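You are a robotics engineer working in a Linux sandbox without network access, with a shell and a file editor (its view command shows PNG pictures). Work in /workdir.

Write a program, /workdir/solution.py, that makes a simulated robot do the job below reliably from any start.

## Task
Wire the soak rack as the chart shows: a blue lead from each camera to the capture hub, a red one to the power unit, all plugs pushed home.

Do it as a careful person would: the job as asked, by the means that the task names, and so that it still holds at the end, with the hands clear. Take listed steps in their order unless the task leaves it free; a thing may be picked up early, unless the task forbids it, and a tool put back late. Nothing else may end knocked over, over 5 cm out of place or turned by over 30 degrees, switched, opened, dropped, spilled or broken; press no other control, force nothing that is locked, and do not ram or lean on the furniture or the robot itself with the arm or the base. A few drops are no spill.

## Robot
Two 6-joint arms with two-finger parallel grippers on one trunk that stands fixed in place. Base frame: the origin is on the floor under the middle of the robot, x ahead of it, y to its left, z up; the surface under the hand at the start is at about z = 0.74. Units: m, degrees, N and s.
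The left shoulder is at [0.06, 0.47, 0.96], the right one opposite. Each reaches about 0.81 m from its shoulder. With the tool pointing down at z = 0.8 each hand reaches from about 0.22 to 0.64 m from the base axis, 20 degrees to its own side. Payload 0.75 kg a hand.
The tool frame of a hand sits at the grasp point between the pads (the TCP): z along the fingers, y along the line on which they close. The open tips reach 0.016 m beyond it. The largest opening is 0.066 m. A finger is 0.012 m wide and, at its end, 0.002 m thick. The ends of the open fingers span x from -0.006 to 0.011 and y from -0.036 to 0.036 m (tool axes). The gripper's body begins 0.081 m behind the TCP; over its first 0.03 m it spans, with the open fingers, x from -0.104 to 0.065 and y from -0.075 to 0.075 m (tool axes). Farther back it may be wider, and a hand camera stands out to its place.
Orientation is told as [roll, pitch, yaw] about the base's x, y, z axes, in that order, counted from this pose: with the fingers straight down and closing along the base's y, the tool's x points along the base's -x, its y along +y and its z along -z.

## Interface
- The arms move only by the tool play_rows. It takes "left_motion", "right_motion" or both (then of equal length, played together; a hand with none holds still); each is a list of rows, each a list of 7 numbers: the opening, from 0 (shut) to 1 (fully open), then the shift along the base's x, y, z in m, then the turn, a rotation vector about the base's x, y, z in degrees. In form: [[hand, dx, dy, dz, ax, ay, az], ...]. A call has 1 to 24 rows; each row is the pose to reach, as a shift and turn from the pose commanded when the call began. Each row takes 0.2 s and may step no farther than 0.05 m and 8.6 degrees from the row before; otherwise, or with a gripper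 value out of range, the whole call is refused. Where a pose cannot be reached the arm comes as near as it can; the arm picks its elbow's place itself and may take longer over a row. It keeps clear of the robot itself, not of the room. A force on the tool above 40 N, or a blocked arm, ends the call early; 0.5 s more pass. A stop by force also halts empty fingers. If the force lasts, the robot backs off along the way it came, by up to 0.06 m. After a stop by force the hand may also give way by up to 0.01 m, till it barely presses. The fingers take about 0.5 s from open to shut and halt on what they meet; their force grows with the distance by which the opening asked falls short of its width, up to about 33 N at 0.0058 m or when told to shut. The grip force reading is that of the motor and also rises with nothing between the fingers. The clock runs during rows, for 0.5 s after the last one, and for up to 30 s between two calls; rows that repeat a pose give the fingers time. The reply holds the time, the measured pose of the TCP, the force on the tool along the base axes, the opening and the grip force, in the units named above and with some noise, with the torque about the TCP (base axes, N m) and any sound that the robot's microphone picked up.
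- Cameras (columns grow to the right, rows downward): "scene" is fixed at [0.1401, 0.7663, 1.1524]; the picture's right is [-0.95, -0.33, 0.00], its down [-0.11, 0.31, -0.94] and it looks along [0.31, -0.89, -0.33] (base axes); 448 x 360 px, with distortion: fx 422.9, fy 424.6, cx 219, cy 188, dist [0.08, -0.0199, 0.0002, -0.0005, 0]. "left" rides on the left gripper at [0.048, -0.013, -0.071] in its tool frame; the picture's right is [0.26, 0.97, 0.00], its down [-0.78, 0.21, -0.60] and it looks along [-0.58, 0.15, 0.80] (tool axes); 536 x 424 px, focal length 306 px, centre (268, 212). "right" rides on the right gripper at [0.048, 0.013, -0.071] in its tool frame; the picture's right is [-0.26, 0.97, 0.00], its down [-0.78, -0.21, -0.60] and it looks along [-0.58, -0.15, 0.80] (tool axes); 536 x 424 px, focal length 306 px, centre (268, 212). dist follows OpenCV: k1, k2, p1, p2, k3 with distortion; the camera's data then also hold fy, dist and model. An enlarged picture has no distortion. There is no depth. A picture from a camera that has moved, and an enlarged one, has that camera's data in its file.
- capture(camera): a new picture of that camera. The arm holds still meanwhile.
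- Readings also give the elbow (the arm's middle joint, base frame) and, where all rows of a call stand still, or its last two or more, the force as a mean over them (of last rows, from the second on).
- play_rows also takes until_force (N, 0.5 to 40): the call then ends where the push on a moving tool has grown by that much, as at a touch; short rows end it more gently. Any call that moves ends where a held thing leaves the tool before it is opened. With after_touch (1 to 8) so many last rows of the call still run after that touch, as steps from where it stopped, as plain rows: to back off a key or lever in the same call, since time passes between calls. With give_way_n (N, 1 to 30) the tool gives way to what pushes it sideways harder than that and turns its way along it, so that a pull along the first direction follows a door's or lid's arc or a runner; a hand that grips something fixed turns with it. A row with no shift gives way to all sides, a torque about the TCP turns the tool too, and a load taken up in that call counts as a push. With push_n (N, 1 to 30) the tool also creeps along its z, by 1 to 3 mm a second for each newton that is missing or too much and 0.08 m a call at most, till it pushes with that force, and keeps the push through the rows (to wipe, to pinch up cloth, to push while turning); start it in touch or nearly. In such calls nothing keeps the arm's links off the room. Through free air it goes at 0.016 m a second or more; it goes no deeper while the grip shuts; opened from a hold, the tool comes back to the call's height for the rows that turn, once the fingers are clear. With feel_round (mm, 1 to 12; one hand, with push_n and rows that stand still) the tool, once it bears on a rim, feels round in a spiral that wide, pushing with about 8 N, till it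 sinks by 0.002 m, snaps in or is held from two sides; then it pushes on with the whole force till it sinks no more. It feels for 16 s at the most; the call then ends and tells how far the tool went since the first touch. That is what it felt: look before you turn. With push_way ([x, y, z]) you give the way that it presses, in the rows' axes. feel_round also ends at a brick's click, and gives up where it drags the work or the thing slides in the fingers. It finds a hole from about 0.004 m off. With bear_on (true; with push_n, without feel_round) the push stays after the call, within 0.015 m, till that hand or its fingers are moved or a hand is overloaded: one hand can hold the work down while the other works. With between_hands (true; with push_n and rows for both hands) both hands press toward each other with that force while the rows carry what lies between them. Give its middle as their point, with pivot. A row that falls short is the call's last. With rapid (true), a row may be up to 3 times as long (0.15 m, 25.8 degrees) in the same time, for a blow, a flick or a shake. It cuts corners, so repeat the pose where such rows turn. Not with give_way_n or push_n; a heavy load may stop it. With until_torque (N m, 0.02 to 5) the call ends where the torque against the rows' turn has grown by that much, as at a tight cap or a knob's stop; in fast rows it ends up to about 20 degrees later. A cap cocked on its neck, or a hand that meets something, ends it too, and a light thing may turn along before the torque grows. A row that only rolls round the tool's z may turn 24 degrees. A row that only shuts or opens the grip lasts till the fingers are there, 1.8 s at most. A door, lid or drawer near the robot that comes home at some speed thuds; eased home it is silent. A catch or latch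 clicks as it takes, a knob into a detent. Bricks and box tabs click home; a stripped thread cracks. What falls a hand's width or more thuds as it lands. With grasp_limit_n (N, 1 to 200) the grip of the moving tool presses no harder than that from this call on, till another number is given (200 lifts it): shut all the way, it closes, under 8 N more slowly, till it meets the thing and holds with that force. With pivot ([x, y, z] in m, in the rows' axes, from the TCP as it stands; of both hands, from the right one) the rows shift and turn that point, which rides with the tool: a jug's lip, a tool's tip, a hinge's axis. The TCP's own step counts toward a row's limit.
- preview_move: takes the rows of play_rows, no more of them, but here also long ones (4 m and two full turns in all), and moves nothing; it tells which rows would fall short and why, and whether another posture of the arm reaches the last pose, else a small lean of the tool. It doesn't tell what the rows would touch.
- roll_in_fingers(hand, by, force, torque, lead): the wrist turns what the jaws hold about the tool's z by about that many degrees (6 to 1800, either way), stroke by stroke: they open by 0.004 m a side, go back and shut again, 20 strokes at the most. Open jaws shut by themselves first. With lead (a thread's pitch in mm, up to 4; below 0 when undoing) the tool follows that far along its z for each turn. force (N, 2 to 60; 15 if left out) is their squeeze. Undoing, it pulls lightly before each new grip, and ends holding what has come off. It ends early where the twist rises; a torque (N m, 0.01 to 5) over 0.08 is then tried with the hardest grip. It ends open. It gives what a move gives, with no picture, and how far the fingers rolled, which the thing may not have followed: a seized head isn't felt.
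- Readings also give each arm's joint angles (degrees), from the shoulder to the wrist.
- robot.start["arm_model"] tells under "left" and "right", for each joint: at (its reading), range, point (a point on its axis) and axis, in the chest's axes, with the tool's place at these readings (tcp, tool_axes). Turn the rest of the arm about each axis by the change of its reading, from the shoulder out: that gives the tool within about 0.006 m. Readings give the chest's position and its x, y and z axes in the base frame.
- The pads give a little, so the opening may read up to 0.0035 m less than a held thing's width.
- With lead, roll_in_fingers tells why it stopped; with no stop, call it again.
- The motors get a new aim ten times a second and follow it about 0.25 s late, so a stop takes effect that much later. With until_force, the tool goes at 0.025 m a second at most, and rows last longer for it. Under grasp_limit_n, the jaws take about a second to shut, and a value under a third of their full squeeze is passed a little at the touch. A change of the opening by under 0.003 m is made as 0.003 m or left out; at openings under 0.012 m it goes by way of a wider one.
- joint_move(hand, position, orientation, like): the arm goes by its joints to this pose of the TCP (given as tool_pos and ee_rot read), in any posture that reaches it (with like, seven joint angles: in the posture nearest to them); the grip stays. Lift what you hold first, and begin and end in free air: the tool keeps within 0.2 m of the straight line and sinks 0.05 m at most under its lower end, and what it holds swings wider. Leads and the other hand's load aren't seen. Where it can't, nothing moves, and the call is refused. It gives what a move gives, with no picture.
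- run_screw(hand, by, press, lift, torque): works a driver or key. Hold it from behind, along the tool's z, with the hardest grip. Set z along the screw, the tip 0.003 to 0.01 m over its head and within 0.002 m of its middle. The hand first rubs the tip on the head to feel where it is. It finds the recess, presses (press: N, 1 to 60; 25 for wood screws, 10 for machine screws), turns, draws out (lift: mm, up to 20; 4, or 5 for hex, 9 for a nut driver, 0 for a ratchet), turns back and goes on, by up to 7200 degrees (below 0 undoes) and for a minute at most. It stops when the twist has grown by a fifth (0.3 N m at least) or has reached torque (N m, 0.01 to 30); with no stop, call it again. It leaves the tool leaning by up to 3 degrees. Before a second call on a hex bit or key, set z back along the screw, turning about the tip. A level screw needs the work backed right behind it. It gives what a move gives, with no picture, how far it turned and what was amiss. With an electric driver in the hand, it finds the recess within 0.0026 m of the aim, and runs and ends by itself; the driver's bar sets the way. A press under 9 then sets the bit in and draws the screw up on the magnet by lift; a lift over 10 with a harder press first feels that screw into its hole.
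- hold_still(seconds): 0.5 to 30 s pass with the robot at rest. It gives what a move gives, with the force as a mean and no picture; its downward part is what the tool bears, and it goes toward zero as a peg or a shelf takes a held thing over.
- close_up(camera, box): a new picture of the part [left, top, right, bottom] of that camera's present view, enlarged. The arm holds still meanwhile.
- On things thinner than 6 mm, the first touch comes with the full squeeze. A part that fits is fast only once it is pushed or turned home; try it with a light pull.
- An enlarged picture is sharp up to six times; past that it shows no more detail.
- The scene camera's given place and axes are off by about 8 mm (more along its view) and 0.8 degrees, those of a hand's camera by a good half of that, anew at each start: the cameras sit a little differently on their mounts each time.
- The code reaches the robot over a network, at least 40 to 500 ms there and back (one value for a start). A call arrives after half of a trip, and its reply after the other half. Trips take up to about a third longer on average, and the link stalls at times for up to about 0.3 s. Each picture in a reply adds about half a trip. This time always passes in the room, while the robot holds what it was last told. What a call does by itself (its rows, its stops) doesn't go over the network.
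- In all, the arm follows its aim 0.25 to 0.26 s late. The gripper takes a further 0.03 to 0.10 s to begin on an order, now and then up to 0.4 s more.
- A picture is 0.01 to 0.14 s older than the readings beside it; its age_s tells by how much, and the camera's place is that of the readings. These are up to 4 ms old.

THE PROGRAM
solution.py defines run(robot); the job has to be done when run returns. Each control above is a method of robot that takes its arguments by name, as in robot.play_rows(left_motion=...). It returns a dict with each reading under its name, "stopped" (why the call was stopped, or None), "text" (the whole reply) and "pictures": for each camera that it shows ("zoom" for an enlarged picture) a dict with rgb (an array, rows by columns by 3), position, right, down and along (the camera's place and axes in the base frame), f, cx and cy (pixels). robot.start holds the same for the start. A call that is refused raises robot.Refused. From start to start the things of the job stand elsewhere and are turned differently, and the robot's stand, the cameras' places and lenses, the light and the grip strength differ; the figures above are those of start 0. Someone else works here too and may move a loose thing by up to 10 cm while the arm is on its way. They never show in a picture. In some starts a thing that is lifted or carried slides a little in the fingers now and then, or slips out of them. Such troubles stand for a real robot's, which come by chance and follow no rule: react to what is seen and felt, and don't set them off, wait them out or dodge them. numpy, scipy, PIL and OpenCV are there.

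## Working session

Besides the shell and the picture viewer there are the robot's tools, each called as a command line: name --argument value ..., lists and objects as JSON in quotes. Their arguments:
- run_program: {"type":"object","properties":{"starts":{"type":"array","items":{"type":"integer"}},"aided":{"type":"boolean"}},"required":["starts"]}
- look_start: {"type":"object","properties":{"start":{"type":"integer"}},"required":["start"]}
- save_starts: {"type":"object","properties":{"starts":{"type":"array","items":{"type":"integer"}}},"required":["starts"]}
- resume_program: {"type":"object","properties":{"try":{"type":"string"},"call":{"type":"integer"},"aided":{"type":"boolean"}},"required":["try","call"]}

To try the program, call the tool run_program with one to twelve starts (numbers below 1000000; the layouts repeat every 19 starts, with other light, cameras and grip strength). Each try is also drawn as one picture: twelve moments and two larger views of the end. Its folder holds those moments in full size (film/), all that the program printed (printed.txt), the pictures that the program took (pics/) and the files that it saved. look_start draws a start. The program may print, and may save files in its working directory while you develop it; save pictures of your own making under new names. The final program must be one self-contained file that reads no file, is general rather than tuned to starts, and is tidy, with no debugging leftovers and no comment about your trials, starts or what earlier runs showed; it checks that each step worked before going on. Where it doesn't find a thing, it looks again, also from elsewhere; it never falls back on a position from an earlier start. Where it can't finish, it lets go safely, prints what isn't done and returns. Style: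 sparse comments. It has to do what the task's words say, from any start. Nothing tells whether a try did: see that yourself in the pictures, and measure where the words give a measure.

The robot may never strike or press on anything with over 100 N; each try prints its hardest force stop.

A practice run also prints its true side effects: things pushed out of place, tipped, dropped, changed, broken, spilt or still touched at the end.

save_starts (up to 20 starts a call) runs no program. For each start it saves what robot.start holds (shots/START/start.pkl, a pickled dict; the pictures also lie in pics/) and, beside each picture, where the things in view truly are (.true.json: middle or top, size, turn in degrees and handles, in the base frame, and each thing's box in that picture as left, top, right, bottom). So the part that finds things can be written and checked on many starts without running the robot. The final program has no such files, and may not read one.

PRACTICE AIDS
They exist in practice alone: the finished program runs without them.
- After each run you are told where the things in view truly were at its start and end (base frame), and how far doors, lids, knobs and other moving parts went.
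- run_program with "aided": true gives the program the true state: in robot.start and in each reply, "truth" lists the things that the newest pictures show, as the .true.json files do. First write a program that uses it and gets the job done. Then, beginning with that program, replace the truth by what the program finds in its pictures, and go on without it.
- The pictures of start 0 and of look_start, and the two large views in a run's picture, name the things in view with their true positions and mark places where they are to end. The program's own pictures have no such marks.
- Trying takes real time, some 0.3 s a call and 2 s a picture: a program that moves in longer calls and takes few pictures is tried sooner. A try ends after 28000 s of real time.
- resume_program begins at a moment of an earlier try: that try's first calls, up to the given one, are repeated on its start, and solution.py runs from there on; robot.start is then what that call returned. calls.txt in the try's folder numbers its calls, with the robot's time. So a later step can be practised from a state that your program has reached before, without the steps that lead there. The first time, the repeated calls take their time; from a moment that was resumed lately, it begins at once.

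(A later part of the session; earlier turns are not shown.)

View /workdir/v/a.png

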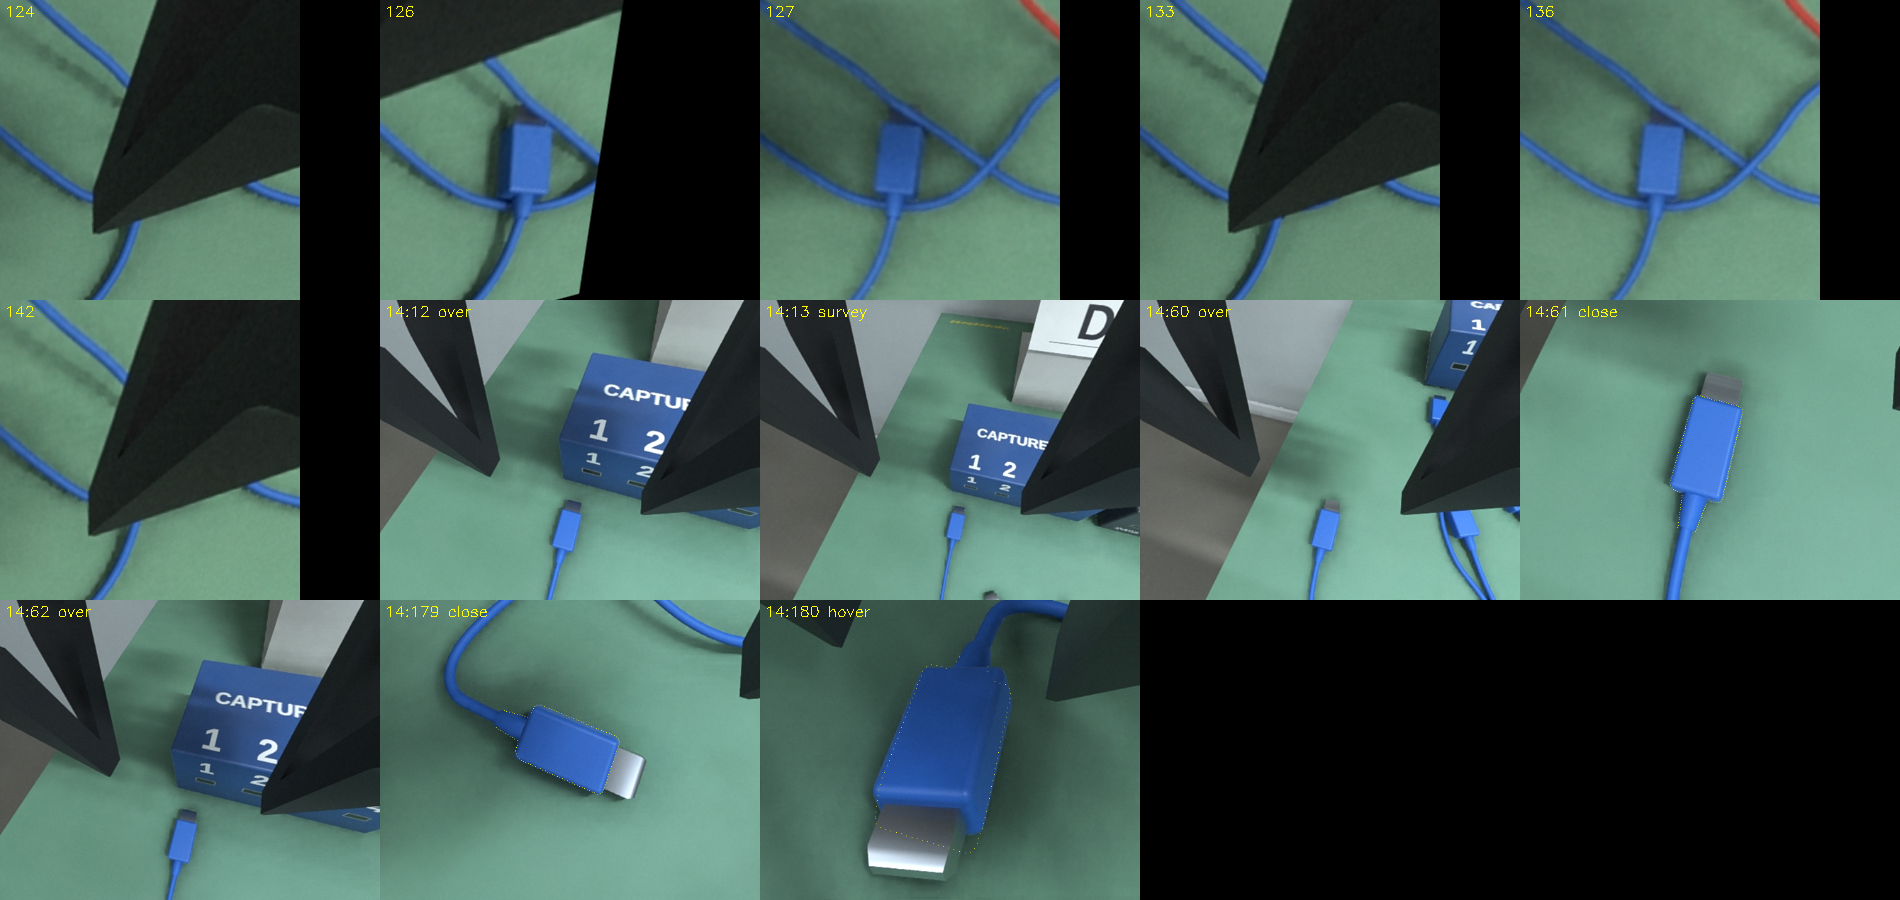

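```bash
cd /workdir && wc -l src/*.py && cat mk.sh && cat src/p1_geometry.py src/p2_bench.py src/p3_model.py
```

```text
  119 src/p1_geometry.py
  186 src/p2_bench.py
  152 src/p3_model.py
  237 src/p4_plugs.py
  182 src/p5_arm.py
  256 src/p6_plan.py
  439 src/p7_job.py
 1571 total
#!/bin/sh
cd /workdir; cat src/p*.py "$@" > solution.py; python3 -c "import ast;ast.parse(open('solution.py').read())"
"""Wires the soak rack as its chart shows.

All planning is done in the bench frame: origin on the table under the middle of the rack's
face, x into the rack, y to the left, z up. Each arm calibrates itself to that frame on the
labels printed on the boxes, and keeps doing so with every picture that it takes.
"""
import base64
import functools
import itertools
import zlib

import cv2
import numpy as np
from scipy.optimize import linear_sum_assignment


# Geometry

def rot(vector):
    return cv2.Rodrigues(np.asarray(vector, float))[0]


def rotvec(matrix):
    return cv2.Rodrigues(np.ascontiguousarray(matrix[:3, :3]))[0].ravel()


def pose(turn=None, place=(0, 0, 0)):
    out = np.eye(4)
    if turn is not None:
        out[:3, :3] = turn
    out[:3, 3] = place
    return out


def euler(roll, pitch, yaw):
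    r, p, y = np.radians([roll, pitch, yaw])
    return rot([0, 0, y]) @ rot([0, p, 0]) @ rot([r, 0, 0])


def inverse(T):
    return pose(T[:3, :3].T, -T[:3, :3].T @ T[:3, 3])


def apply(T, points):
    return np.asarray(points, float) @ T[:3, :3].T + T[:3, 3]


def twist(goal, now):
    """Shift and turn that take one pose to another."""
    return np.r_[goal[:3, 3] - now[:3, 3], rotvec(goal[:3, :3] @ now[:3, :3].T)]


def moved(T, step):
    turn = rot(step[3:]) @ T[:3, :3] if len(step) > 3 else T[:3, :3]
    return pose(turn, T[:3, 3] + step[:3])


def heading(T):
    return np.degrees(np.arctan2(T[1, 0], T[0, 0]))


def wrap(degrees):
    return (degrees + 180) % 360 - 180


norm = np.linalg.norm
DOWN = np.diag([-1.0, 1, -1])


def tint(rgb, colour):
    """Positive on things of that colour, near zero on grey ones, negative on the mat."""
    own, green = rgb[..., 2 if colour == "blue" else 0], rgb[..., 1]
    return (own - green) / (own + green + 6)


class View:
    """A picture with the pose of its camera."""

    def __init__(self, picture, T):
        self.rgb = picture["rgb"]
        self.f = picture["f"]
        self.centre = np.array([picture["cx"], picture["cy"]]) - 0.5
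        self.size = np.array(self.rgb.shape[1::-1])
        self.smooth = cv2.GaussianBlur(self.rgb.astype(np.float32), (0, 0), 0.7)
        self.T = T

    def local(self, points):
        return (np.asarray(points, float) - self.T[:3, 3]) @ self.T[:3, :3]

    def project(self, points):
        c = self.local(points)
        return c[..., :2] / np.maximum(c[..., 2:], 1e-3) * self.f + self.centre

    def slopes(self, points):
        """Change of the points' pixels as the points move."""
        c = self.local(points)
        d = np.zeros((len(c), 2, 3))
        d[:, 0, 0] = d[:, 1, 1] = 1
        d[:, :, 2] = -c[:, :2] / c[:, 2:]
        return (self.f / c[:, 2])[:, None, None] * d @ self.T[:3, :3].T

    def flatten(self, image, origin, across, down, size):
        """The image as it lies on a plane, whose pixel steps are across and down."""
        K = np.array([[self.f, 0, self.centre[0]], [0, self.f, self.centre[1]], [0, 0, 1]])
        H = K @ self.T[:3, :3].T @ np.c_[across, down, np.asarray(origin) - self.T[:3, 3]]
        return cv2.warpPerspective(image, H, size, flags=cv2.INTER_LINEAR | cv2.WARP_INVERSE_MAP)


def camera_pose(picture):
    axes = np.c_[picture["right"], picture["down"], picture["along"]]
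    return pose(rot(rotvec(axes)), picture["position"])


def sample(image, pixels):
    pixels = np.asarray(pixels, np.float32)
    return cv2.remap(image, pixels[..., 0], pixels[..., 1], cv2.INTER_LINEAR,
                     borderMode=cv2.BORDER_REPLICATE)


# The bench and its labels

SOCKET_Z = 0.0323
BOX_TOP = SOCKET_Z + 0.0344
BOX_Y = {"blue": 0.240, "red": -0.240}
PORT_PITCH = 0.034
BAY_PITCH = 0.070
CAMERAS = "ABCD"

GLYPH_HEIGHT = 32
GLYPH_WIDTHS = {"1": 22, "2": 22, "3": 22, "4": 25, "A": 31, "B": 29, "C": 30, "D": 29,
                "DATA": 114, "POWER": 163, "CAPTURE": 210, "HUB": 94, "UNIT": 92}
GLYPH_BITS = (
    "eNqNlj3O3DYQhkegEbkwzAsESx/hA9JsESyv5HRbCCKDFClzBPsmUZ3mu0CAsEsZIhUNMJy8Q1Jeaf/gBR7sH8n5"
    "e2dEtZAZgfZkjEBkTmAGE+AHLwcI/z9j9OS0H9h4xdaP7LwGhgtZzuQ+JXImUTFpyDapZPKYTDHRMgfjeAHeWIZP"
    "Bf4lMkMgSzQsox8izk3GY6NX2XlVnB9KJnJ5XGxqmDSGStbByrmOvxRXuGKzyya5NEYbifQCPJEFztPAnhTQwPyD"
    "KF498Qgrox+T9iaO3sILhz1M+o9HOSJCBiq6v5PquZH/WNKLj4yPiBIpQeDyEQnAx0/E2RAHi8WGMkA6iCMohhz/"
    "LsWBm/UIVJDT+qWdq7jZqfYUP3ld8vWcrCvIZUAuw+w4FugAuawgnzgquIQ8tpyaWN2BcVSfg2Z4D3OIL9ugs9TM"
    "ERVobUbtrJAa5pr+/0nWyh7Zixpks0A0i4IeVFReLYMfPHzKj2ItYrzbqnq5ZS4N+Ab/RF+wY5PN2Jrgf9StTovE"
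    "hWKQxPkjkiy5uIf4vTI9QOISIPBioWsTRrGV9MbeIPZcaRnZv74DB4AjlCwAWDgiVOhC9umuK8cnBHkgtwDqyOcE"
    "yqmu0U1G0D7HekYN0oIRDOUIf89E7wHdY+pIHTo3OZme7FsRG/uYWGIqtVdc1dQmJksuoC8g9xlgziAmgF7ZxeR6"
    "TEONqfchlZ6/95hM6Z6/85jnPERKD5g6swJjJPdbxOmhI+0p4wSR3JSOmuJbnyx62ydRJ5lv0EQWbUwN0Ys93/bH"
    "Tkuu68hG9MhGt6rpqMqD1PLVhapfYZG6CQFkyV0grjpqmqp1MJd6oBY4V2wEW/dgFRxysVPPSrUGw3qO4q4l1d+t"
    "nFPkf6xbWk1Da8jY/Dpepexl02+847+Sx3CaVDidN0zy27hsOWxov6nGmfzpY9PD4aZUzH9udH1Bc5LaT3fIlURJ"
    "ZXxnYZkVBzdyrLOQf8VY+qUYHgo0MiMjJ0jpHelYp1Sfn1UbZjtDF3U9Q+uMSRvyRRNXs1NhdiqZnUljfo6LCjI/"
    "N6G+odZ/h1Yn3eqkeg+iqGo3V9Brufed9F/Y959pjzlfxSD9q7Z6Gkrr832+P8CHdX7wbU/maUiYE53hlrnjkHv3"
    "Kv3YetIAjZ4c4U7t/v6avoH5wTyrM0J8erL33HV87Pr90PQkz6sAIkjbmbnJy6lzfcey/XdZI4+2lfqsArHjLfPN"
    "2Hlp9utd7oYfvpRZ5lmnzredrkXL5aJltWr5tQiGfwa+6hnLDkOuWtr3kv1L/Cz37M+4s6Fnd8x7ao/vufTwNPiq"
    "+7fQ8JHefe8e2Km8/l3aFfDb+KjDm23deaNPW+t2d1ZJnZd7dW61rnc112v6DCe6+MlrsZk7qSM6Ci/Ht3RnbhX3"
    "BJl/Z9zxVqYHSF0wm0HE/S83vcndD+h6n17vf6Nvc4EXvhNzy5Paxu2u4l+/8/r83+xPndhzWvv6Qbxfr36d7Prk"
    "sfWZvGAURTybcrvimDoYQvuhrdxqdHtWi+PGbu73z3szq9h/P9/cdeZ+AbmGh1rTa52t9sWGh5OU+zn/AwV3U0Q=")


def load_stencils():
    bits = np.unpackbits(np.frombuffer(zlib.decompress(base64.b64decode(GLYPH_BITS)), np.uint8))
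    sheet = bits.reshape(-1, GLYPH_HEIGHT).T
    cuts = np.cumsum(list(GLYPH_WIDTHS.values()))[:-1]
    shapes = dict(zip(GLYPH_WIDTHS, np.split(sheet, cuts, axis=1)))
    shapes["slot"] = np.pad(np.zeros((26, 61)), 3, constant_values=1)
    shapes["jack"] = np.abs(np.hypot(*(np.mgrid[:32, :32] - 15.5)) - 14.4) < 1.6
    return {name: np.pad(shape.astype(np.float32), 7) for name, shape in shapes.items()}


def port_y(colour, number):
    return BOX_Y[colour] + (2.5 - number) * PORT_PITCH


def bay_y(camera, colour=None):
    side = {"blue": 0.5, "red": -0.5, None: 0}[colour]
    return (1.5 - CAMERAS.index(camera)) * BAY_PITCH + side * PORT_PITCH


def list_labels():
    """Each label's stencil name, its centre, and its steps for one stencil pixel."""
    labels = []

    def front(name, y, above, height):
        e = height / GLYPH_HEIGHT
        labels.append((name, *np.array([[0, y, SOCKET_Z + above], [0, -e, 0], [0, 0, -e]])))

    def top(name, y, x, height):
        e = height / GLYPH_HEIGHT
        labels.append((name, *np.array([[x, y, BOX_TOP], [0, -e, 0], [-e, 0, 0]])))

    for colour, shape, height in (("blue", "slot", 0.0071), ("red", "jack", 0.0079)):
        for number, aside in zip(range(1, 5), (-0.0002, 0.0002, 0.0002, 0.0001)):
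            y = port_y(colour, number)
            front(str(number), y + aside, 0.0211, 0.0134)
            top(str(number), y + aside, 0.0143, 0.0163)
            front(shape, y, 0, height)
        for camera in CAMERAS:
            front(shape, bay_y(camera, colour), 0, height)
    for camera in CAMERAS:
        front(camera, bay_y(camera), 0.0231, 0.0133)
        top(camera, bay_y(camera), 0.0124, 0.0163)
        front("DATA", bay_y(camera, "blue"), -0.01685, 0.0059)
        front("POWER", bay_y(camera, "red"), -0.01685, 0.0046)
    top("CAPTURE", BOX_Y["blue"] + 0.0190, 0.0504, 0.0113)
    top("HUB", BOX_Y["blue"] - 0.0396, 0.0504, 0.0113)
    top("POWER", BOX_Y["red"] + 0.0230, 0.0505, 0.0130)
    top("UNIT", BOX_Y["red"] - 0.0350, 0.0505, 0.0133)
    return labels


STENCILS = load_stencils()
LABELS = list_labels()


def label_scores(view, white, label, reach):
    """How well a label matches at each shift from where it is expected."""
    name, centre, across, down = label
    stencil = STENCILS[name]
    h, w = stencil.shape
    frame = np.array([[0, 0], [w, 0], [w, h], [0, h]]) - 0.5
    corners = centre + np.outer(frame[:, 0] - (w - 1) / 2, across)
    corners += np.outer(frame[:, 1] - (h - 1) / 2, down)
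    if view.local(corners)[:, 2].min() < 0.02:
        return None
    px = view.project(corners)
    lo, hi = np.floor(px.min(0)).astype(int), np.ceil(px.max(0)).astype(int) + 1
    a, b = np.maximum(lo - reach, 0), np.minimum(hi + reach, view.size)
    area = cv2.contourArea(px.astype(np.float32), True)
    if (b - a < hi - lo + 2).any() or area < 7 * norm(np.diff(px[:3], axis=0), axis=1).max():
        return None
    fine = 3 if area < 6000 else 1
    H = cv2.getPerspectiveTransform(frame.astype(np.float32),
                                    ((px - lo + 0.5) * fine - 0.5).astype(np.float32))
    size = tuple(int(v) for v in hi - lo)
    both = cv2.warpPerspective(np.dstack([stencil, np.ones_like(stencil)]), H,
                               (size[0] * fine, size[1] * fine))
    both = cv2.resize(both, size, interpolation=cv2.INTER_AREA)
    scores = cv2.matchTemplate(white[a[1]:b[1], a[0]:b[0]],
                               cv2.GaussianBlur(both[..., 0], (0, 0), 0.7), cv2.TM_CCOEFF_NORMED,
                               mask=(both[..., 1] > 0.5).astype(np.float32))
    scores[~(np.abs(scores) < 1.001)] = 0
    out = np.zeros((2 * reach + 1,) * 2, np.float32)
    x, y = a - lo + reach
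    out[y:y + scores.shape[0], x:x + scores.shape[1]] = scores
    return out


def peak(scores):
    """Place of the best score from the middle, to a fraction of a pixel, and that score."""
    y, x = np.unravel_index(np.argmax(scores), scores.shape)
    n = np.pad(scores, 1)[y:y + 3, x:x + 3].astype(float)
    slope = np.array([n[1, 2] - n[1, 0], n[2, 1] - n[0, 1]]) / 2
    mixed = (n[2, 2] + n[0, 0] - n[0, 2] - n[2, 0]) / 4
    bend = np.array([[n[1, 2] + n[1, 0] - 2 * n[1, 1], mixed],
                     [mixed, n[2, 1] + n[0, 1] - 2 * n[1, 1]]])
    if (n == 0).any() or np.linalg.det(bend) < 1e-9:
        return np.zeros(2), 0
    step = np.clip(np.linalg.solve(bend, slope), -1, 1)
    return np.array([x, y]) - step - (len(scores) - 1) / 2, n[1, 1]


def fit_camera(view, points, pixels, expected, spread):
    """Moves the view's camera to fit; returns the errors and the fit's normal equations."""
    prior = np.linalg.inv(spread)
    for soft in (20, 8, 3, 1.5, 1, 1, 1):
        slopes = view.slopes(points)
        J = -np.concatenate([slopes, np.cross((points - view.T[:3, 3])[:, None], slopes)], 2)
        error = pixels - view.project(points)
        weight = 1 / (1 + (norm(error, axis=1) / soft) ** 2) / 0.35 ** 2
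        info = np.einsum("n,nia,nib->ab", weight, J, J)
        pull = np.einsum("n,nia,ni->a", weight, J, error)
        step = np.linalg.solve(info + prior, pull + prior @ twist(expected, view.T))
        view.T = moved(view.T, step)
    return norm(error, axis=1), info, pull - info @ step


def find_labels(view, spread):
    """Corrects the view's camera pose, known within the covariance spread, on the labels."""
    expected = view.T
    white = cv2.GaussianBlur(view.rgb.min(2).astype(np.float32), (0, 0), 0.5)
    distance = max(0.08, norm(view.T[[0, 2], 3] - [0, SOCKET_Z]))
    doubt = np.sqrt(np.diag(spread))
    reach = int(np.clip(2.5 * view.f * np.hypot(doubt[:3].max() / distance, doubt[3:].max()), 8, 60))
    if reach > 16:
        maps = [(label, label_scores(view, white, label, reach)) for label in LABELS
                if label[0] not in ("slot", "jack")]
        maps = [(label, m) for label, m in maps if m is not None]
        if len(maps) < 3:
            return 0, None, None
        votes = sum(cv2.dilate(np.clip(m - 0.5, 0, 1) ** 2, np.ones((17, 17))) for _, m in maps)
        y, x = np.unravel_index(np.argmax(cv2.GaussianBlur(votes, (0, 0), 3)), votes.shape)
        window = np.zeros_like(votes)
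        window[max(0, y - 12):y + 13, max(0, x - 12):x + 13] = 1
        hits = [(label[1], *peak(m * window)) for label, m in maps]
        hits = [(point, view.project(point) + shift) for point, shift, s in hits if s > 0.68]
        if len(hits) < 3:
            return 0, None, None
        fit_camera(view, *map(np.array, zip(*hits)), expected, spread)
    for near in (min(reach, 12), 4):
        hits = []
        for label in LABELS:
            scores = label_scores(view, white, label, near)
            shift, score = (None, 0) if scores is None else peak(scores)
            if score > (0.66 if label[0] in ("slot", "jack") else 0.8):
                hits.append((label[1], view.project(label[1]) + shift))
        if not hits:
            view.T = expected
            return 0, None, None
        errors, info, pull = fit_camera(view, *map(np.array, zip(*hits)), expected, spread)
    return int((errors < 1.5).sum()), info, pull


# Arm model

JOINTS = [0, 1, 3, 4, 5, 6]
MOUNTS = {side: pose(rot(rotvec(np.array([[0.2560 * s, -0.7757, -0.5768],
                                          [0.9667, 0.2054 * s, 0.1529 * s],
                                          [0.0, -0.5968, 0.8024]]))), [0.048, -0.0127 * s, -0.071])
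          for side, s in (("left", 1), ("right", -1))}
# Unknowns: joint offsets, camera mount, the bench's pose, sag of the joints, link lengths.
PRIOR = np.r_[0.025, 0.012, 0.012, 0.06, 0.03, 0.06, [0.005] * 3, [0.008] * 3,
              0.04, 0.04, 0.01, 0.004, 0.004, 0.03, 0.002, 0.002, 0.01, 0.002, 0.002]
PLAY = np.radians([0.05, 0.05, 0.07, 0.12, 0.12, 0.12])


class Model:
    """Kinematics of one arm, as read and as it truly stands in the bench frame."""

    def __init__(self, start, side):
        data = start["arm_model"][side]
        self.at = np.radians(data["at"])[JOINTS]
        self.limits = np.radians(data["range"])[JOINTS]
        self.axes = np.array(data["axis"])[JOINTS]
        self.axes /= norm(self.axes, axis=1, keepdims=True)
        self.points = np.array(data["point"])[JOINTS] + start["chest position"]
        self.tool = pose(rot(rotvec(np.array(data["tool_axes"]).T)),
                         np.add(data["tcp"], start["chest position"]))
        self.mount = MOUNTS[side]
        self.bench = np.eye(4)
        self.unknowns = np.zeros(len(PRIOR))
        self.spread = np.diag(PRIOR ** 2)
        self.play = np.zeros(6)
        self.sightings = []

    def chain(self, q):
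        """The tool's pose in the base frame, with the joints' axes and places."""
        R, t = np.eye(3), np.zeros(3)
        axes, points = np.empty((2, 6, 3))
        for k, (axis, point) in enumerate(zip(self.axes, self.points)):
            axes[k], points[k] = R @ axis, R @ point + t
            R = R @ rot(axis * (q[k] - self.at[k]))
            t = points[k] - R @ point
        return pose(R, t) @ self.tool, axes, points

    def read(self, q):
        T, axes, points = self.chain(q)
        return T, np.r_[np.cross(axes, T[:3, 3] - points).T, axes.T]

    def true(self, q):
        """The tool's pose in the bench frame and its Jacobian."""
        T, axes, points, _, _ = self.corrected(q, self.play)
        return T, np.r_[np.cross(axes, T[:3, 3] - points).T, axes.T]

    @staticmethod
    def loads(T, axes, points):
        """Gravity's torque on the shoulder, the elbow and the wrist."""
        masses = np.array([points[2], points[4], T[:3, 3]]) * [[7], [7], [4]]
        arms = np.cumsum(masses[::-1], 0)[::-1] - points[[1, 2, 4]] * [[18], [11], [4]]
        return arms[:, 0] * axes[[1, 2, 4], 1] - arms[:, 1] * axes[[1, 2, 4], 0]

    def corrected(self, q, play):
        u = self.unknowns
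        loads = self.loads(*self.chain(q))
        q = q + u[:6] + play
        q[[1, 2, 4]] += u[18:21] * loads
        T, axes, points = self.chain(q)
        B = self.base()
        points = apply(B, points)
        links = np.array([points[2] - points[1], points[4] - points[2]])
        links /= norm(links, axis=1, keepdims=True)
        return moved(B @ T, u[21:23] @ links), axes @ B[:3, :3].T, points, loads, links

    def base(self):
        return pose(rot(self.unknowns[15:18]), self.unknowns[12:15]) @ self.bench

    def stretch(self, goal):
        """Distance from the shoulder to the wrist at a pose of the tool."""
        wrist = apply(goal @ inverse(self.tool), self.points[4])
        return norm(wrist - apply(self.base(), self.points[1]))

    def lens(self):
        """The camera's pose in the tool frame."""
        return moved(self.mount, self.unknowns[6:12])

    def camera(self, q, play):
        """The camera's pose, and how it moves with the unknowns and with the joints."""
        T, axes, points, loads, links = self.corrected(q, play)
        C = T @ self.lens()
        J = np.r_[np.cross(axes, C[:3, 3] - points).T, axes.T]
        H = np.zeros((6, len(PRIOR)))
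        H[:, :6] = J
        H[:3, 6:9] = H[3:, 9:12] = T[:3, :3]
        H[:, 12:18] = np.eye(6)
        H[:3, 15:18] = np.cross(np.eye(3), C[:3, 3] - self.unknowns[12:15]).T
        H[:, 18:21] = J[:, [1, 2, 4]] * loads
        H[:3, 21:23] = links.T
        return C, H, J

    def solve(self, goal, q, forward):
        """Joint angles near q for a pose, and the distance and angle left over."""
        for _ in range(25):
            T, J = forward(q)
            error = twist(goal, T) * [1, 1, 1, 0.2, 0.2, 0.2]
            J = J * np.array([1, 1, 1, 0.2, 0.2, 0.2])[:, None]
            step = np.linalg.solve(J.T @ J + 1e-5 * np.eye(6), J.T @ error)
            if norm(error) < 2e-5 or np.abs(step).max() < 1e-5:
                break
            q = q + step * min(1, 0.25 / np.abs(step).max())
            q = np.clip(q, *self.limits.T)
        return q, norm(error)

    def view(self, picture, q, learn=True):
        """The picture with its camera placed in the bench frame, and the count of labels seen."""
        q, _ = self.solve(camera_pose(picture) @ inverse(self.mount), q, self.read)
        C, H, J = self.camera(q, np.zeros(6))
        noise = (J * PLAY ** 2) @ J.T + np.diag([2e-4] * 3 + [5e-4] * 3) ** 2
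        view = View(picture, C)
        view.labels, info, pull = find_labels(view, H @ self.spread @ H.T + noise)
        if learn and view.labels >= (1 if len(self.sightings) > 3 else 6):
            soften = np.linalg.inv(np.eye(6) + info @ noise)
            self.sightings.append((q, view.T, soften @ info, soften @ pull))
            self.calibrate()
            C, _, J = self.camera(q, np.zeros(6))
            self.play = PLAY ** 2 * (J.T @ soften @ (info @ twist(view.T, C) + pull))
        elif learn:
            view.T, self.play = C, np.zeros(6)
        return view

    def calibrate(self):
        for _ in range(4 if len(self.sightings) < 8 else 1):
            normal, right = np.diag(PRIOR ** -2), -self.unknowns / PRIOR ** 2
            for q, seen, info, pull in self.sightings:
                C, H, _ = self.camera(q, np.zeros(6))
                error = twist(seen, C)
                weight = 1 / (1 + error @ info @ error / 60) if len(self.sightings) >= 8 else 1
                normal = normal + weight * H.T @ info @ H
                right = right + weight * H.T @ (info @ error + pull)
            self.spread = np.linalg.inv(normal)
            self.unknowns = self.unknowns + self.spread @ right

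    def find_bench(self, picture, q):
        """Searches a picture for the boxes, wherever they stand ahead."""
        best, found = 0, None
        for x, y in itertools.product((0.54, 0.48, 0.60), sorted(np.arange(-4, 5) * 0.05, key=abs)):
            self.bench = pose(None, [-x, -y, -0.74])
            count = self.view(picture, q, learn=False).labels
            if count > best:
                best, found = count, self.bench
            if best >= 16:
                break
        self.bench = np.eye(4) if found is None else found
        return best >= 8
```

```bash
cd /workdir && cat src/p4_plugs.py
```

```text
# Plugs. A plug's frame sits where the metal leaves the body, with x along the metal.

SIZES = {"blue": (0.016, 0.010, 0.0018), "red": (0.012, 0.012, 0.001)}  # width, height, edge
BODY = 0.028
NECK = 0.010
METAL = 0.010


def plug_parts(colour, width, height, edge):
    """Points on the convex parts of a plug: body, strain relief, start of the cable."""
    a = np.radians(np.arange(0, 360, 10))
    quarter = np.radians(np.arange(0, 91, 15))

    def ring(x, radius):
        return np.c_[np.full(len(a), x), radius * np.cos(a), radius * np.sin(a)]

    rims = [(x, edge * np.cos(b)) for b in quarter
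            for x in (edge * (np.sin(b) - 1), edge * (1 - np.sin(b)) - BODY)]
    if colour == "red":
        body = np.vstack([ring(x, width / 2 - edge + r) for x, r in rims])
    else:
        out = np.sign(ring(0, 1) + 1e-9) * [0, width / 2 - edge, height / 2 - edge]
        body = np.vstack([ring(x, r) + out for x, r in rims])
    end = -BODY - NECK
    return (body, np.vstack([ring(-BODY, 0.0039), ring(end, 0.0025)]),
            np.vstack([ring(end, 0.0026), ring(end - 0.02, 0.004)]))


PARTS = {colour: plug_parts(colour, *size) for colour, size in SIZES.items()}


def outline(view, colour, T):
    """Points along a plug's outline in a view, with their outward directions in the picture."""
    hulls = []
    for part in PARTS[colour]:
        points = apply(T, part)
        px = view.project(points).astype(np.float32)
        order = cv2.convexHull(px, returnPoints=False).ravel()
        hulls.append((points[order], px[order]))
    spacing = view.f * 0.0008 / max(0.03, view.local(T[:3, 3])[2])
    found = []
    for k, (points, px) in enumerate(hulls[:2]):
        sides = np.roll(px, -1, 0) - px
        ends = np.r_[0, np.cumsum(norm(sides, axis=1))]
        at = np.arange(0, ends[-1], max(spacing, 1.5))
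        i = np.searchsorted(ends, at, "right") - 1
        share = ((at - ends[i]) / np.diff(ends)[i])[:, None]
        keep = np.ones(len(at), bool)
        for _, other in hulls[:k] + hulls[k + 1:]:
            keep &= [cv2.pointPolygonTest(other, p.tolist(), True) < -spacing * 0.7
                     for p in px[i] + share * sides[i]]
        normals = sides[i] @ [[0, -1], [1, 0]] / np.diff(ends)[i, None]
        found.append(np.c_[points[i] + share * (np.roll(points, -1, 0) - points)[i], normals][keep])
    found = np.vstack(found)
    return found[:, :3], found[:, 3:]


def find_edges(view, colour, px, normals, reach, any_ground):
    """Distance from each point to the nearest edge of something of the plug's colour."""
    steps = np.arange(-reach - 3, reach + 3.1, 0.5)
    rgb = sample(view.smooth, px[:, None] + steps[:, None] * normals[:, None])
    tints, steps = tint(rgb, colour), steps[6:-6]
    inside, outside = tints[:, :-12], tints[:, 12:]
    strength = tints[:, 4:-8] - tints[:, 8:-4]
    if any_ground:
        light = np.log(rgb.sum(2) + 20)
        strength = np.maximum(strength, 0) + 0.25 * np.abs(light[:, 4:-8] - light[:, 8:-4])
        usable = (inside > 0.07) & (outside < inside) & (strength > 0.035)
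    else:
        usable = (inside > 0.12) & (outside < 0.08) & (strength > 0.08)
    rows = np.arange(len(px))
    best = np.argmax(usable * strength / (1 + (steps / reach) ** 2), axis=1)
    change = rgb[:, 4:-8] - rgb[:, 8:-4]
    slope = np.einsum("nsc,nc->ns", change, change[rows, best])
    slope *= np.abs(steps - steps[best, None]) <= 2.5
    slope = np.clip(slope - 0.5 * slope.max(1, keepdims=True), 0, None)
    return slope @ steps / (slope.sum(1) + 1e-9), usable[rows, best]


def fit_plug(view, colour, T, doubt, search, free, any_ground=False):
    """Fits a plug's pose to its outline. Doubt is the expected error along and about its axes.

    Returns the pose and the share of the outline in plain view that was found.
    """
    centre = pose(None, [-BODY / 2, 0, 0])
    T = expected = T @ centre
    axes = np.kron(np.eye(2), T[:3, :3])
    prior = axes @ np.diag(np.asarray(doubt, float) ** -2) @ axes.T
    for reach in np.geomspace(search, 0.0007, 9):
        scale = view.f / max(0.03, view.local(T[:3, 3])[2])
        points, normals = outline(view, colour, T @ inverse(centre))
        px = view.project(points)
        seen = ((px > 3) & (px < view.size - 4)).all(1)
        seen &= sample(free, (px + 2 * normals)[None])[0] > 0.5
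        if seen.sum() < 0.25 * len(seen):
            return expected @ inverse(centre), 0.0
        points, normals, px = points[seen], normals[seen], px[seen]
        error, usable = find_edges(view, colour, px, normals, max(2, round(reach * scale)), any_ground)
        soft = max(0.7, reach * scale / 6)
        weight = usable / (1 + (error / soft) ** 2) / (4 * soft ** 2)
        slope = np.einsum("ni,nia->na", normals, view.slopes(points))
        J = np.c_[slope, np.cross(points - T[:3, 3], slope)]
        T = moved(T, np.linalg.solve((J.T * weight) @ J + prior,
                                     (J.T * weight) @ error + prior @ twist(expected, T)))
    hits = usable & (np.abs(error) < max(1.0, 0.0002 * scale))
    fit_plug.last = px, normals, error, usable, points, scale  #D
    return T @ inverse(centre), hits.sum() / max(len(hits), 0.6 * len(seen))


def best_fit(view, colour, guesses, doubt, fingers):
    """The best fit in a close view from these first guesses."""
    free, best = unhidden(view, fingers), (None, -1)
    for T in guesses:
        best = max(best, fit_plug(view, colour, T, doubt, 0.003, free, True), key=lambda fit: fit[1])
        if best[1] > 0.9:
            break
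    return best


def varied(T, x=0, z=0, roll=0, pitch=0):
    """A plug's pose shifted and turned about its middle."""
    centre = pose(None, [-BODY / 2, 0, 0])
    return T @ centre @ pose(euler(roll, pitch, 0), [x, 0, z]) @ inverse(centre)


def lying(colour, x, y, yaw):
    """Pose of a plug that lies on the table with the middle of its body at x, y."""
    return pose(euler(0, 0, yaw), [x, y, SIZES[colour][1] / 2]) @ pose(None, [BODY / 2, 0, 0])


def roll_of(T):
    return (np.degrees(np.arctan2(T[2, 1], T[2, 2])) + 90) % 180 - 90


def middle(T):
    return apply(T, [-BODY / 2, 0, 0])


def plug_stencils(colour):
    x, y = np.mgrid[32:-33:-1, 32:-33:-1] * 0.001
    half = SIZES[colour][0] / 2
    stencils = []
    for a in np.radians(np.arange(0, 360, 10)):
        along, aside = x * np.cos(a) + y * np.sin(a), np.abs(y * np.cos(a) - x * np.sin(a))
        body = (np.abs(along) < BODY / 2) & (aside < half)
        neck = (along < -BODY / 2) & (along > -0.028) & (aside < 0.0025)
        nose = (along > 0.018) & (along < 0.026) & (aside < 0.004)
        flanks = (np.abs(along) < 0.021) & (np.abs(aside - half - 0.005) < 0.002)
        stencils.append(sum(weight * part / part.sum() for weight, part in
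                            ((0.7, body), (0.3, neck), (-0.2, nose), (-0.6, flanks))))
    return np.array(stencils, np.float32)


PLUG_STENCILS = {colour: plug_stencils(colour) for colour in SIZES}
PLAN_CORNER, PLAN_SIZE = np.array([0.03, 0.58]), (1160, 430)


def plan_view(view, image, height=0.005):
    """The image as a plan of the table, at a millimetre a pixel with the rack at the top."""
    return view.flatten(image, [*PLAN_CORNER, height], [0, -0.001, 0], [-0.001, 0, 0], PLAN_SIZE)


def unhidden(view, hulls):
    """Mask of the pixels that these convex things leave free."""
    free = np.ones(view.size[::-1], np.float32)
    for hull in hulls:
        if view.local(hull)[:, 2].max() > 0.02:
            cv2.fillConvexPoly(free, cv2.convexHull(view.project(hull).astype(np.int32)), 0)
    return free


def find_plugs(view, colour, hulls=()):
    """Loose plugs in a view, each with the share of its outline that was found."""
    free = unhidden(view, [*view.fingers, *hulls])
    plan = plan_view(view, np.clip(tint(view.smooth, colour) / 0.16, 0, 1) * free)
    plan[:36] = plan[-33:] = plan[:, :33] = plan[:, -33:] = 0
    depth = cv2.distanceTransform((plan > 0.5).astype(np.uint8), cv2.DIST_L2, 5)
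    rows, columns = np.nonzero((depth[::2, ::2] > 4.4) & (depth[::2, ::2] < 16))
    if not len(rows):
        return []
    windows = np.lib.stride_tricks.sliding_window_view(plan, (65, 65))
    stencils = PLUG_STENCILS[colour].reshape(36, -1)
    scores = windows[2 * rows - 32, 2 * columns - 32].reshape(len(rows), -1) @ stencils.T
    places = PLAN_CORNER - 0.002 * np.c_[rows, columns]
    found = []
    for _ in range(14):
        k, turn = np.unravel_index(np.argmax(scores), scores.shape)
        if scores[k, turn] < 0.5:
            break
        fits = [fit_plug(view, colour, lying(colour, *places[k], 10 * turn + flip),
                         [0.006, 0.004, 0.001, 0.05, 0.05, 0.2], 0.005, free)
                for flip in (0, 180) if scores[k, (turn + flip // 10) % 36] > scores[k, turn] - 0.2]
        found.append(max(fits, key=lambda fit: fit[1]))
        scores[norm(places - places[k], axis=1) < 0.011] = 0
    return distinct(found)


def distinct(found):
    """The best of the finds at each place."""
    kept = []
    for T, share in sorted(found, key=lambda find: -find[1]):
        apart = [np.abs(apply(inverse(other), middle(T)) + [BODY / 2, 0, 0]) for other, _ in kept]
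        if share > 0.5 and not any(x < 0.024 and y < 0.008 for x, y, _ in apart):
            kept.append((T, share))
    return kept


# The chart

def read_chart(view):
    """The columns of the chart that a view shows whole, each as a score and its entries."""
    down = -0.001 * euler(0, 30, 0)[:, 2]
    flat = view.flatten(view.rgb, [0.19, 0.35, 0.15] - 170 * down, [0, -0.001, 0], down, (700, 280))
    ink = 255 - flat.min(2).astype(np.float32)
    columns = {}
    for column, names in (("camera", CAMERAS), ("blue", "1234"), ("red", "1234")):
        best = 0.8
        for scale in (0.92, 0.98, 1.04, 1.1):
            scores = {}
            for name in names:
                stencil = cv2.resize(STENCILS[name][3:-3], None, fx=scale, fy=scale)
                h, w = stencil.shape
                padded = np.pad(ink, ((h // 2, h), (w // 2, w)), "edge")
                score = cv2.matchTemplate(padded, cv2.GaussianBlur(stencil, (0, 0), 1),
                                          cv2.TM_CCOEFF_NORMED)[:280, :700]
                if column != "camera":
                    score *= cv2.blur(tint(flat.astype(np.float32), column), (21, 29)) > 0.05
                scores[name] = cv2.dilate(score, np.ones((9, 11)))
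            pitch = round(44 * scale)
            for order in itertools.permutations(names):
                score = np.min([scores[name][k * pitch:280 - (3 - k) * pitch]
                                for k, name in enumerate(order)], 0).max()
                if score > best:
                    best, columns[column] = score, (score, order)
    return columns
```

```bash
cd /workdir && cat src/p5_arm.py
```

```text
# Moving an arm

FULL_OPENING = 0.066
STIFFNESS = 1.3 * np.array([43, 265, 227, 78, 37, 10.4])
UNITS = np.array([1, 1, 1] + [180 / np.pi] * 3)
FINGERTIP = np.array([0.003, 0, 0.016])
FINGER = np.array([[x, y, z] for z, xs, ys in ((0.0168, (-0.0035, 0.0095), (0.0, 0.0035)),
                                               (-0.055, (-0.017, 0.021), (0.006, 0.033)))
                   for x in xs for y in ys])
HAND = np.array([[x, y, -0.081] for x in np.linspace(-0.104, 0.065, 7) for y in (-0.075, 0, 0.075)]
                + [(corner + [0, 0.014, 0]) * [1.2, side, 1] for side in (1, -1)
                   for corner in np.vstack(np.linspace(FINGER[:4], FINGER[4:], 5))])
BOXES = np.array([[[0, -0.32, 0], [0.09, 0.32, BOX_TOP]], [[0.015, -0.135, 0], [0.09, 0.135, 0.112]]])


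class Failed(Exception):
    """A step did not work."""


def tool(place, pitch=0, yaw=0, roll=0):
    """A tool pose; a pitch below zero leans the fingers forward."""
    return pose(euler(roll, 0, yaw) @ euler(0, pitch, 0) @ DOWN, place)


class Arm:
    """Drives the soft joints to poses in the bench frame, allowing for sag and friction."""

    def __init__(self, robot, side):
        self.robot, self.side = robot, side
        self.sign = 1 if side == "left" else -1
        self.model = Model(robot.start, side)
        self.grip = 1.0
        self.snapped = self.popped = False
        self.note(robot.start)
        self.rest, self.aim = self.q.copy(), self.q.copy()
        self.way, self.load, self.trim = np.zeros((3, 6))
        self.bias = -self.lag(self.q, self.way)

    def note(self, reply):
        self.reply = reply
        read = pose(euler(*self.reading("ee_rot")) @ DOWN, self.reading("tool_pos"))
        self.q, _ = self.model.solve(read, np.radians(self.reading("joint angles"))[JOINTS],
                                     self.model.read)
        heard = "".join(line for line in reply["text"].splitlines() if line.startswith("heard"))
        self.snapped |= "snap" in heard or "click" in heard
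        self.popped |= "pop" in heard

    def reading(self, name):
        return self.reply[f"{self.side}_{name}"]

    @property
    def T(self):
        return self.model.true(self.q)[0]

    def lag(self, q, way):
        """How far the joints trail their aims when they move that way."""
        shoulder, elbow, wrist = self.model.loads(*self.model.chain(q))
        friction = np.array([0.07, 0.1 * shoulder, 0.42, 0.18, 0.2, 0.22])
        return np.radians(way * friction + [0, -0.25 * shoulder, -0.4 * elbow, 0, 1.5 * wrist, 0])

    def ease(self, goal):
        """Degrees by which a pose stays clear of joint limits, full stretch and a straight wrist."""
        if self.model.stretch(goal) > 0.605:
            return -90
        points = apply(goal, HAND)[:, None]
        if ((points > BOXES[:, 0]) & (points < BOXES[:, 1] + 0.004)).all(2).any():
            return -90
        q, error = self.model.solve(goal, self.rest, self.model.true)
        d = np.degrees(q)
        room = np.degrees(np.abs(self.model.limits - q[:, None])).min()
        return -90 if error > 1e-4 else min(room, (d[2] - 20) / 2, d[4] * np.cos(q[3]))

    def play(self, aims):
        """Sends aims for the joints as rows, with more put in wherever a row would be too long."""
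        rows = [self.aim]
        for aim in aims:
            step = twist(self.model.read(aim)[0], self.model.read(rows[-1])[0])
            count = int(max(norm(step[:3]) / 0.045, norm(step[3:]) / 0.125)) + 1
            rows.extend(np.linspace(rows[-1], aim, count + 1)[1:])
        for k in range(1, len(rows), 24):
            first = self.model.read(self.aim)[0]
            motion = [[self.grip, *(twist(self.model.read(row)[0], first) * UNITS).tolist()]
                      for row in rows[k:k + 24]]
            self.note(self.robot.play_rows(**{f"{self.side}_motion": motion}))
            self.aim = rows[k:k + 24][-1]
            if 'heard' in self.reply['text']: log('      ', [l for l in self.reply['text'].splitlines() if l.startswith('heard')])  #D
            if self.reply["stopped"]:
                log('      STOP', self.reply['stopped'][:70], fmt(self.T), self.reading('ft_force'))  #D
                self.aim = self.q.copy()
                self.way, self.load, self.trim = np.zeros((3, 6))
                raise Failed(f"the {self.side} arm {self.reply['stopped']}")

    def route(self, goals, pace):
        """Joint angles for each row of a straight path through the goals, with a soft end."""
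        path, times, last = [self.q], [0], self.T
        for goal in goals:
            whole = twist(goal, last)
            count = int(max(norm(whole[:3]) / 0.015, norm(whole[3:]) / 0.06)) + 1
            for share in np.arange(1, count + 1) / count:
                q, error = self.model.solve(moved(last, whole * share), path[-1], self.model.true)
                if error > 0.015:
                    raise Failed(f"a pose is out of the {self.side} arm's reach")
                times.append(times[-1] + max(norm(whole[:3]) / count / pace, 1e-6,
                                             norm(whole[3:]) / count / 0.08,
                                             np.abs(q - path[-1]).max() / 0.1))
                path.append(q)
            last = goal
        count = int(np.ceil(times[-1])) + (3 if times[-1] > 2 else 1)
        speeds = np.minimum(np.minimum(np.arange(1, count + 1) / 2, np.arange(count, 0, -1) / 4), 1)
        at = np.cumsum(speeds) / speeds.sum() * times[-1]
        return np.array([np.interp(at, times, joint) for joint in np.transpose(path)]).T

    def go(self, *goals, pace=0.03, steady=False):
        """Moves through the goals; steady keeps each joint leaning on its friction as it was."""
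        path = self.route(goals, pace)
        far = np.abs(path[-1] - self.q).max() > 0.25
        aims, last = [], self.q
        for k, q in enumerate(path, 1):
            turning = (np.abs(q - last) > 8e-4) & (not steady)
            self.way = np.where(turning, np.sign(q - last), self.way)
            last = np.where(turning, q, last)
            aims.append(q + self.lag(q, self.way) + self.bias + self.trim * (1 - far * k / len(path)))
        self.play(aims + aims[-1:])
        T, J = self.model.true(self.q)
        J = J * np.array([1, 1, 1, 0.2, 0.2, 0.2])[:, None]
        error = twist(goals[-1], T) * [1, 1, 1, 0.2, 0.2, 0.2]
        miss = np.clip(np.linalg.solve(J.T @ J + 0.002 * np.eye(6), J.T @ error), -0.02, 0.02)
        if far:
            self.bias, self.trim = self.bias + 0.15 * miss, 0.3 * miss
        else:
            self.trim = np.clip(self.trim + 0.6 * miss, -0.03, 0.03)

    def settle(self, goal, within, tries=3):
        for _ in range(tries):
            error = twist(goal, self.T)
            if norm(error[:3]) < within and norm(error[3:]) < 20 * within:
                return
            self.go(goal, pace=0.005)

    def lean(self, direction):
        """Readies the joints' friction for a slow move that way."""
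        speeds = np.linalg.lstsq(self.model.true(self.q)[1], [*direction, 0, 0, 0], rcond=None)[0]
        self.way = np.clip(speeds / 0.4, -1, 1)

    def press(self, goal, force, point):
        """Moves toward the goal with the aims set so far beyond it that they bear a force along x."""
        q, _ = self.model.solve(goal, self.q, self.model.true)
        T, J = self.model.true(q)
        push = np.array([force, 0, 0])
        load = J.T @ np.r_[push, np.cross(point - T[:3, 3], push)] / STIFFNESS
        aim = q + self.lag(q, self.way) + self.bias + self.trim + load
        count = int(np.abs(aim - self.aim).max() / 0.015) + 2
        self.play([*np.linspace(self.aim, aim, count + 1)[1:], aim])

    def slacken(self):
        """Takes all load off the hand where it stands."""
        self.way = np.zeros(6)
        self.press(self.T, 0, self.T[:3, 3])

    def set_opening(self, width):
        self.grip = float(min(1, width / FULL_OPENING))
        self.play([self.aim] * 3)

    def look(self):
        picture = self.robot.capture(camera=self.side)["pictures"][self.side]
        self.view = self.model.view(picture, self.q)
        self.view.tool = self.view.T @ inverse(self.model.lens())
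        finger = FINGER + [0, self.reading("opening") / 2, 0]
        self.view.fingers = [apply(self.view.tool, finger * [1, side, 1])
                             for side in (-self.sign, self.sign)]  # the nearer one first
        return self.view

    def zoom(self, point, factor=3):
        """An enlarged picture around a point; look() comes first."""
        half = self.view.size / 2 / factor
        centre = np.clip(self.view.project(point), half, self.view.size - half)
        box = [int(v) for v in (*(centre - half), *(centre + half))]
        view = View(self.robot.close_up(camera=self.side, box=box)["pictures"]["zoom"], self.view.T)
        view.tool, view.fingers = self.view.tool, self.view.fingers
        return view
```

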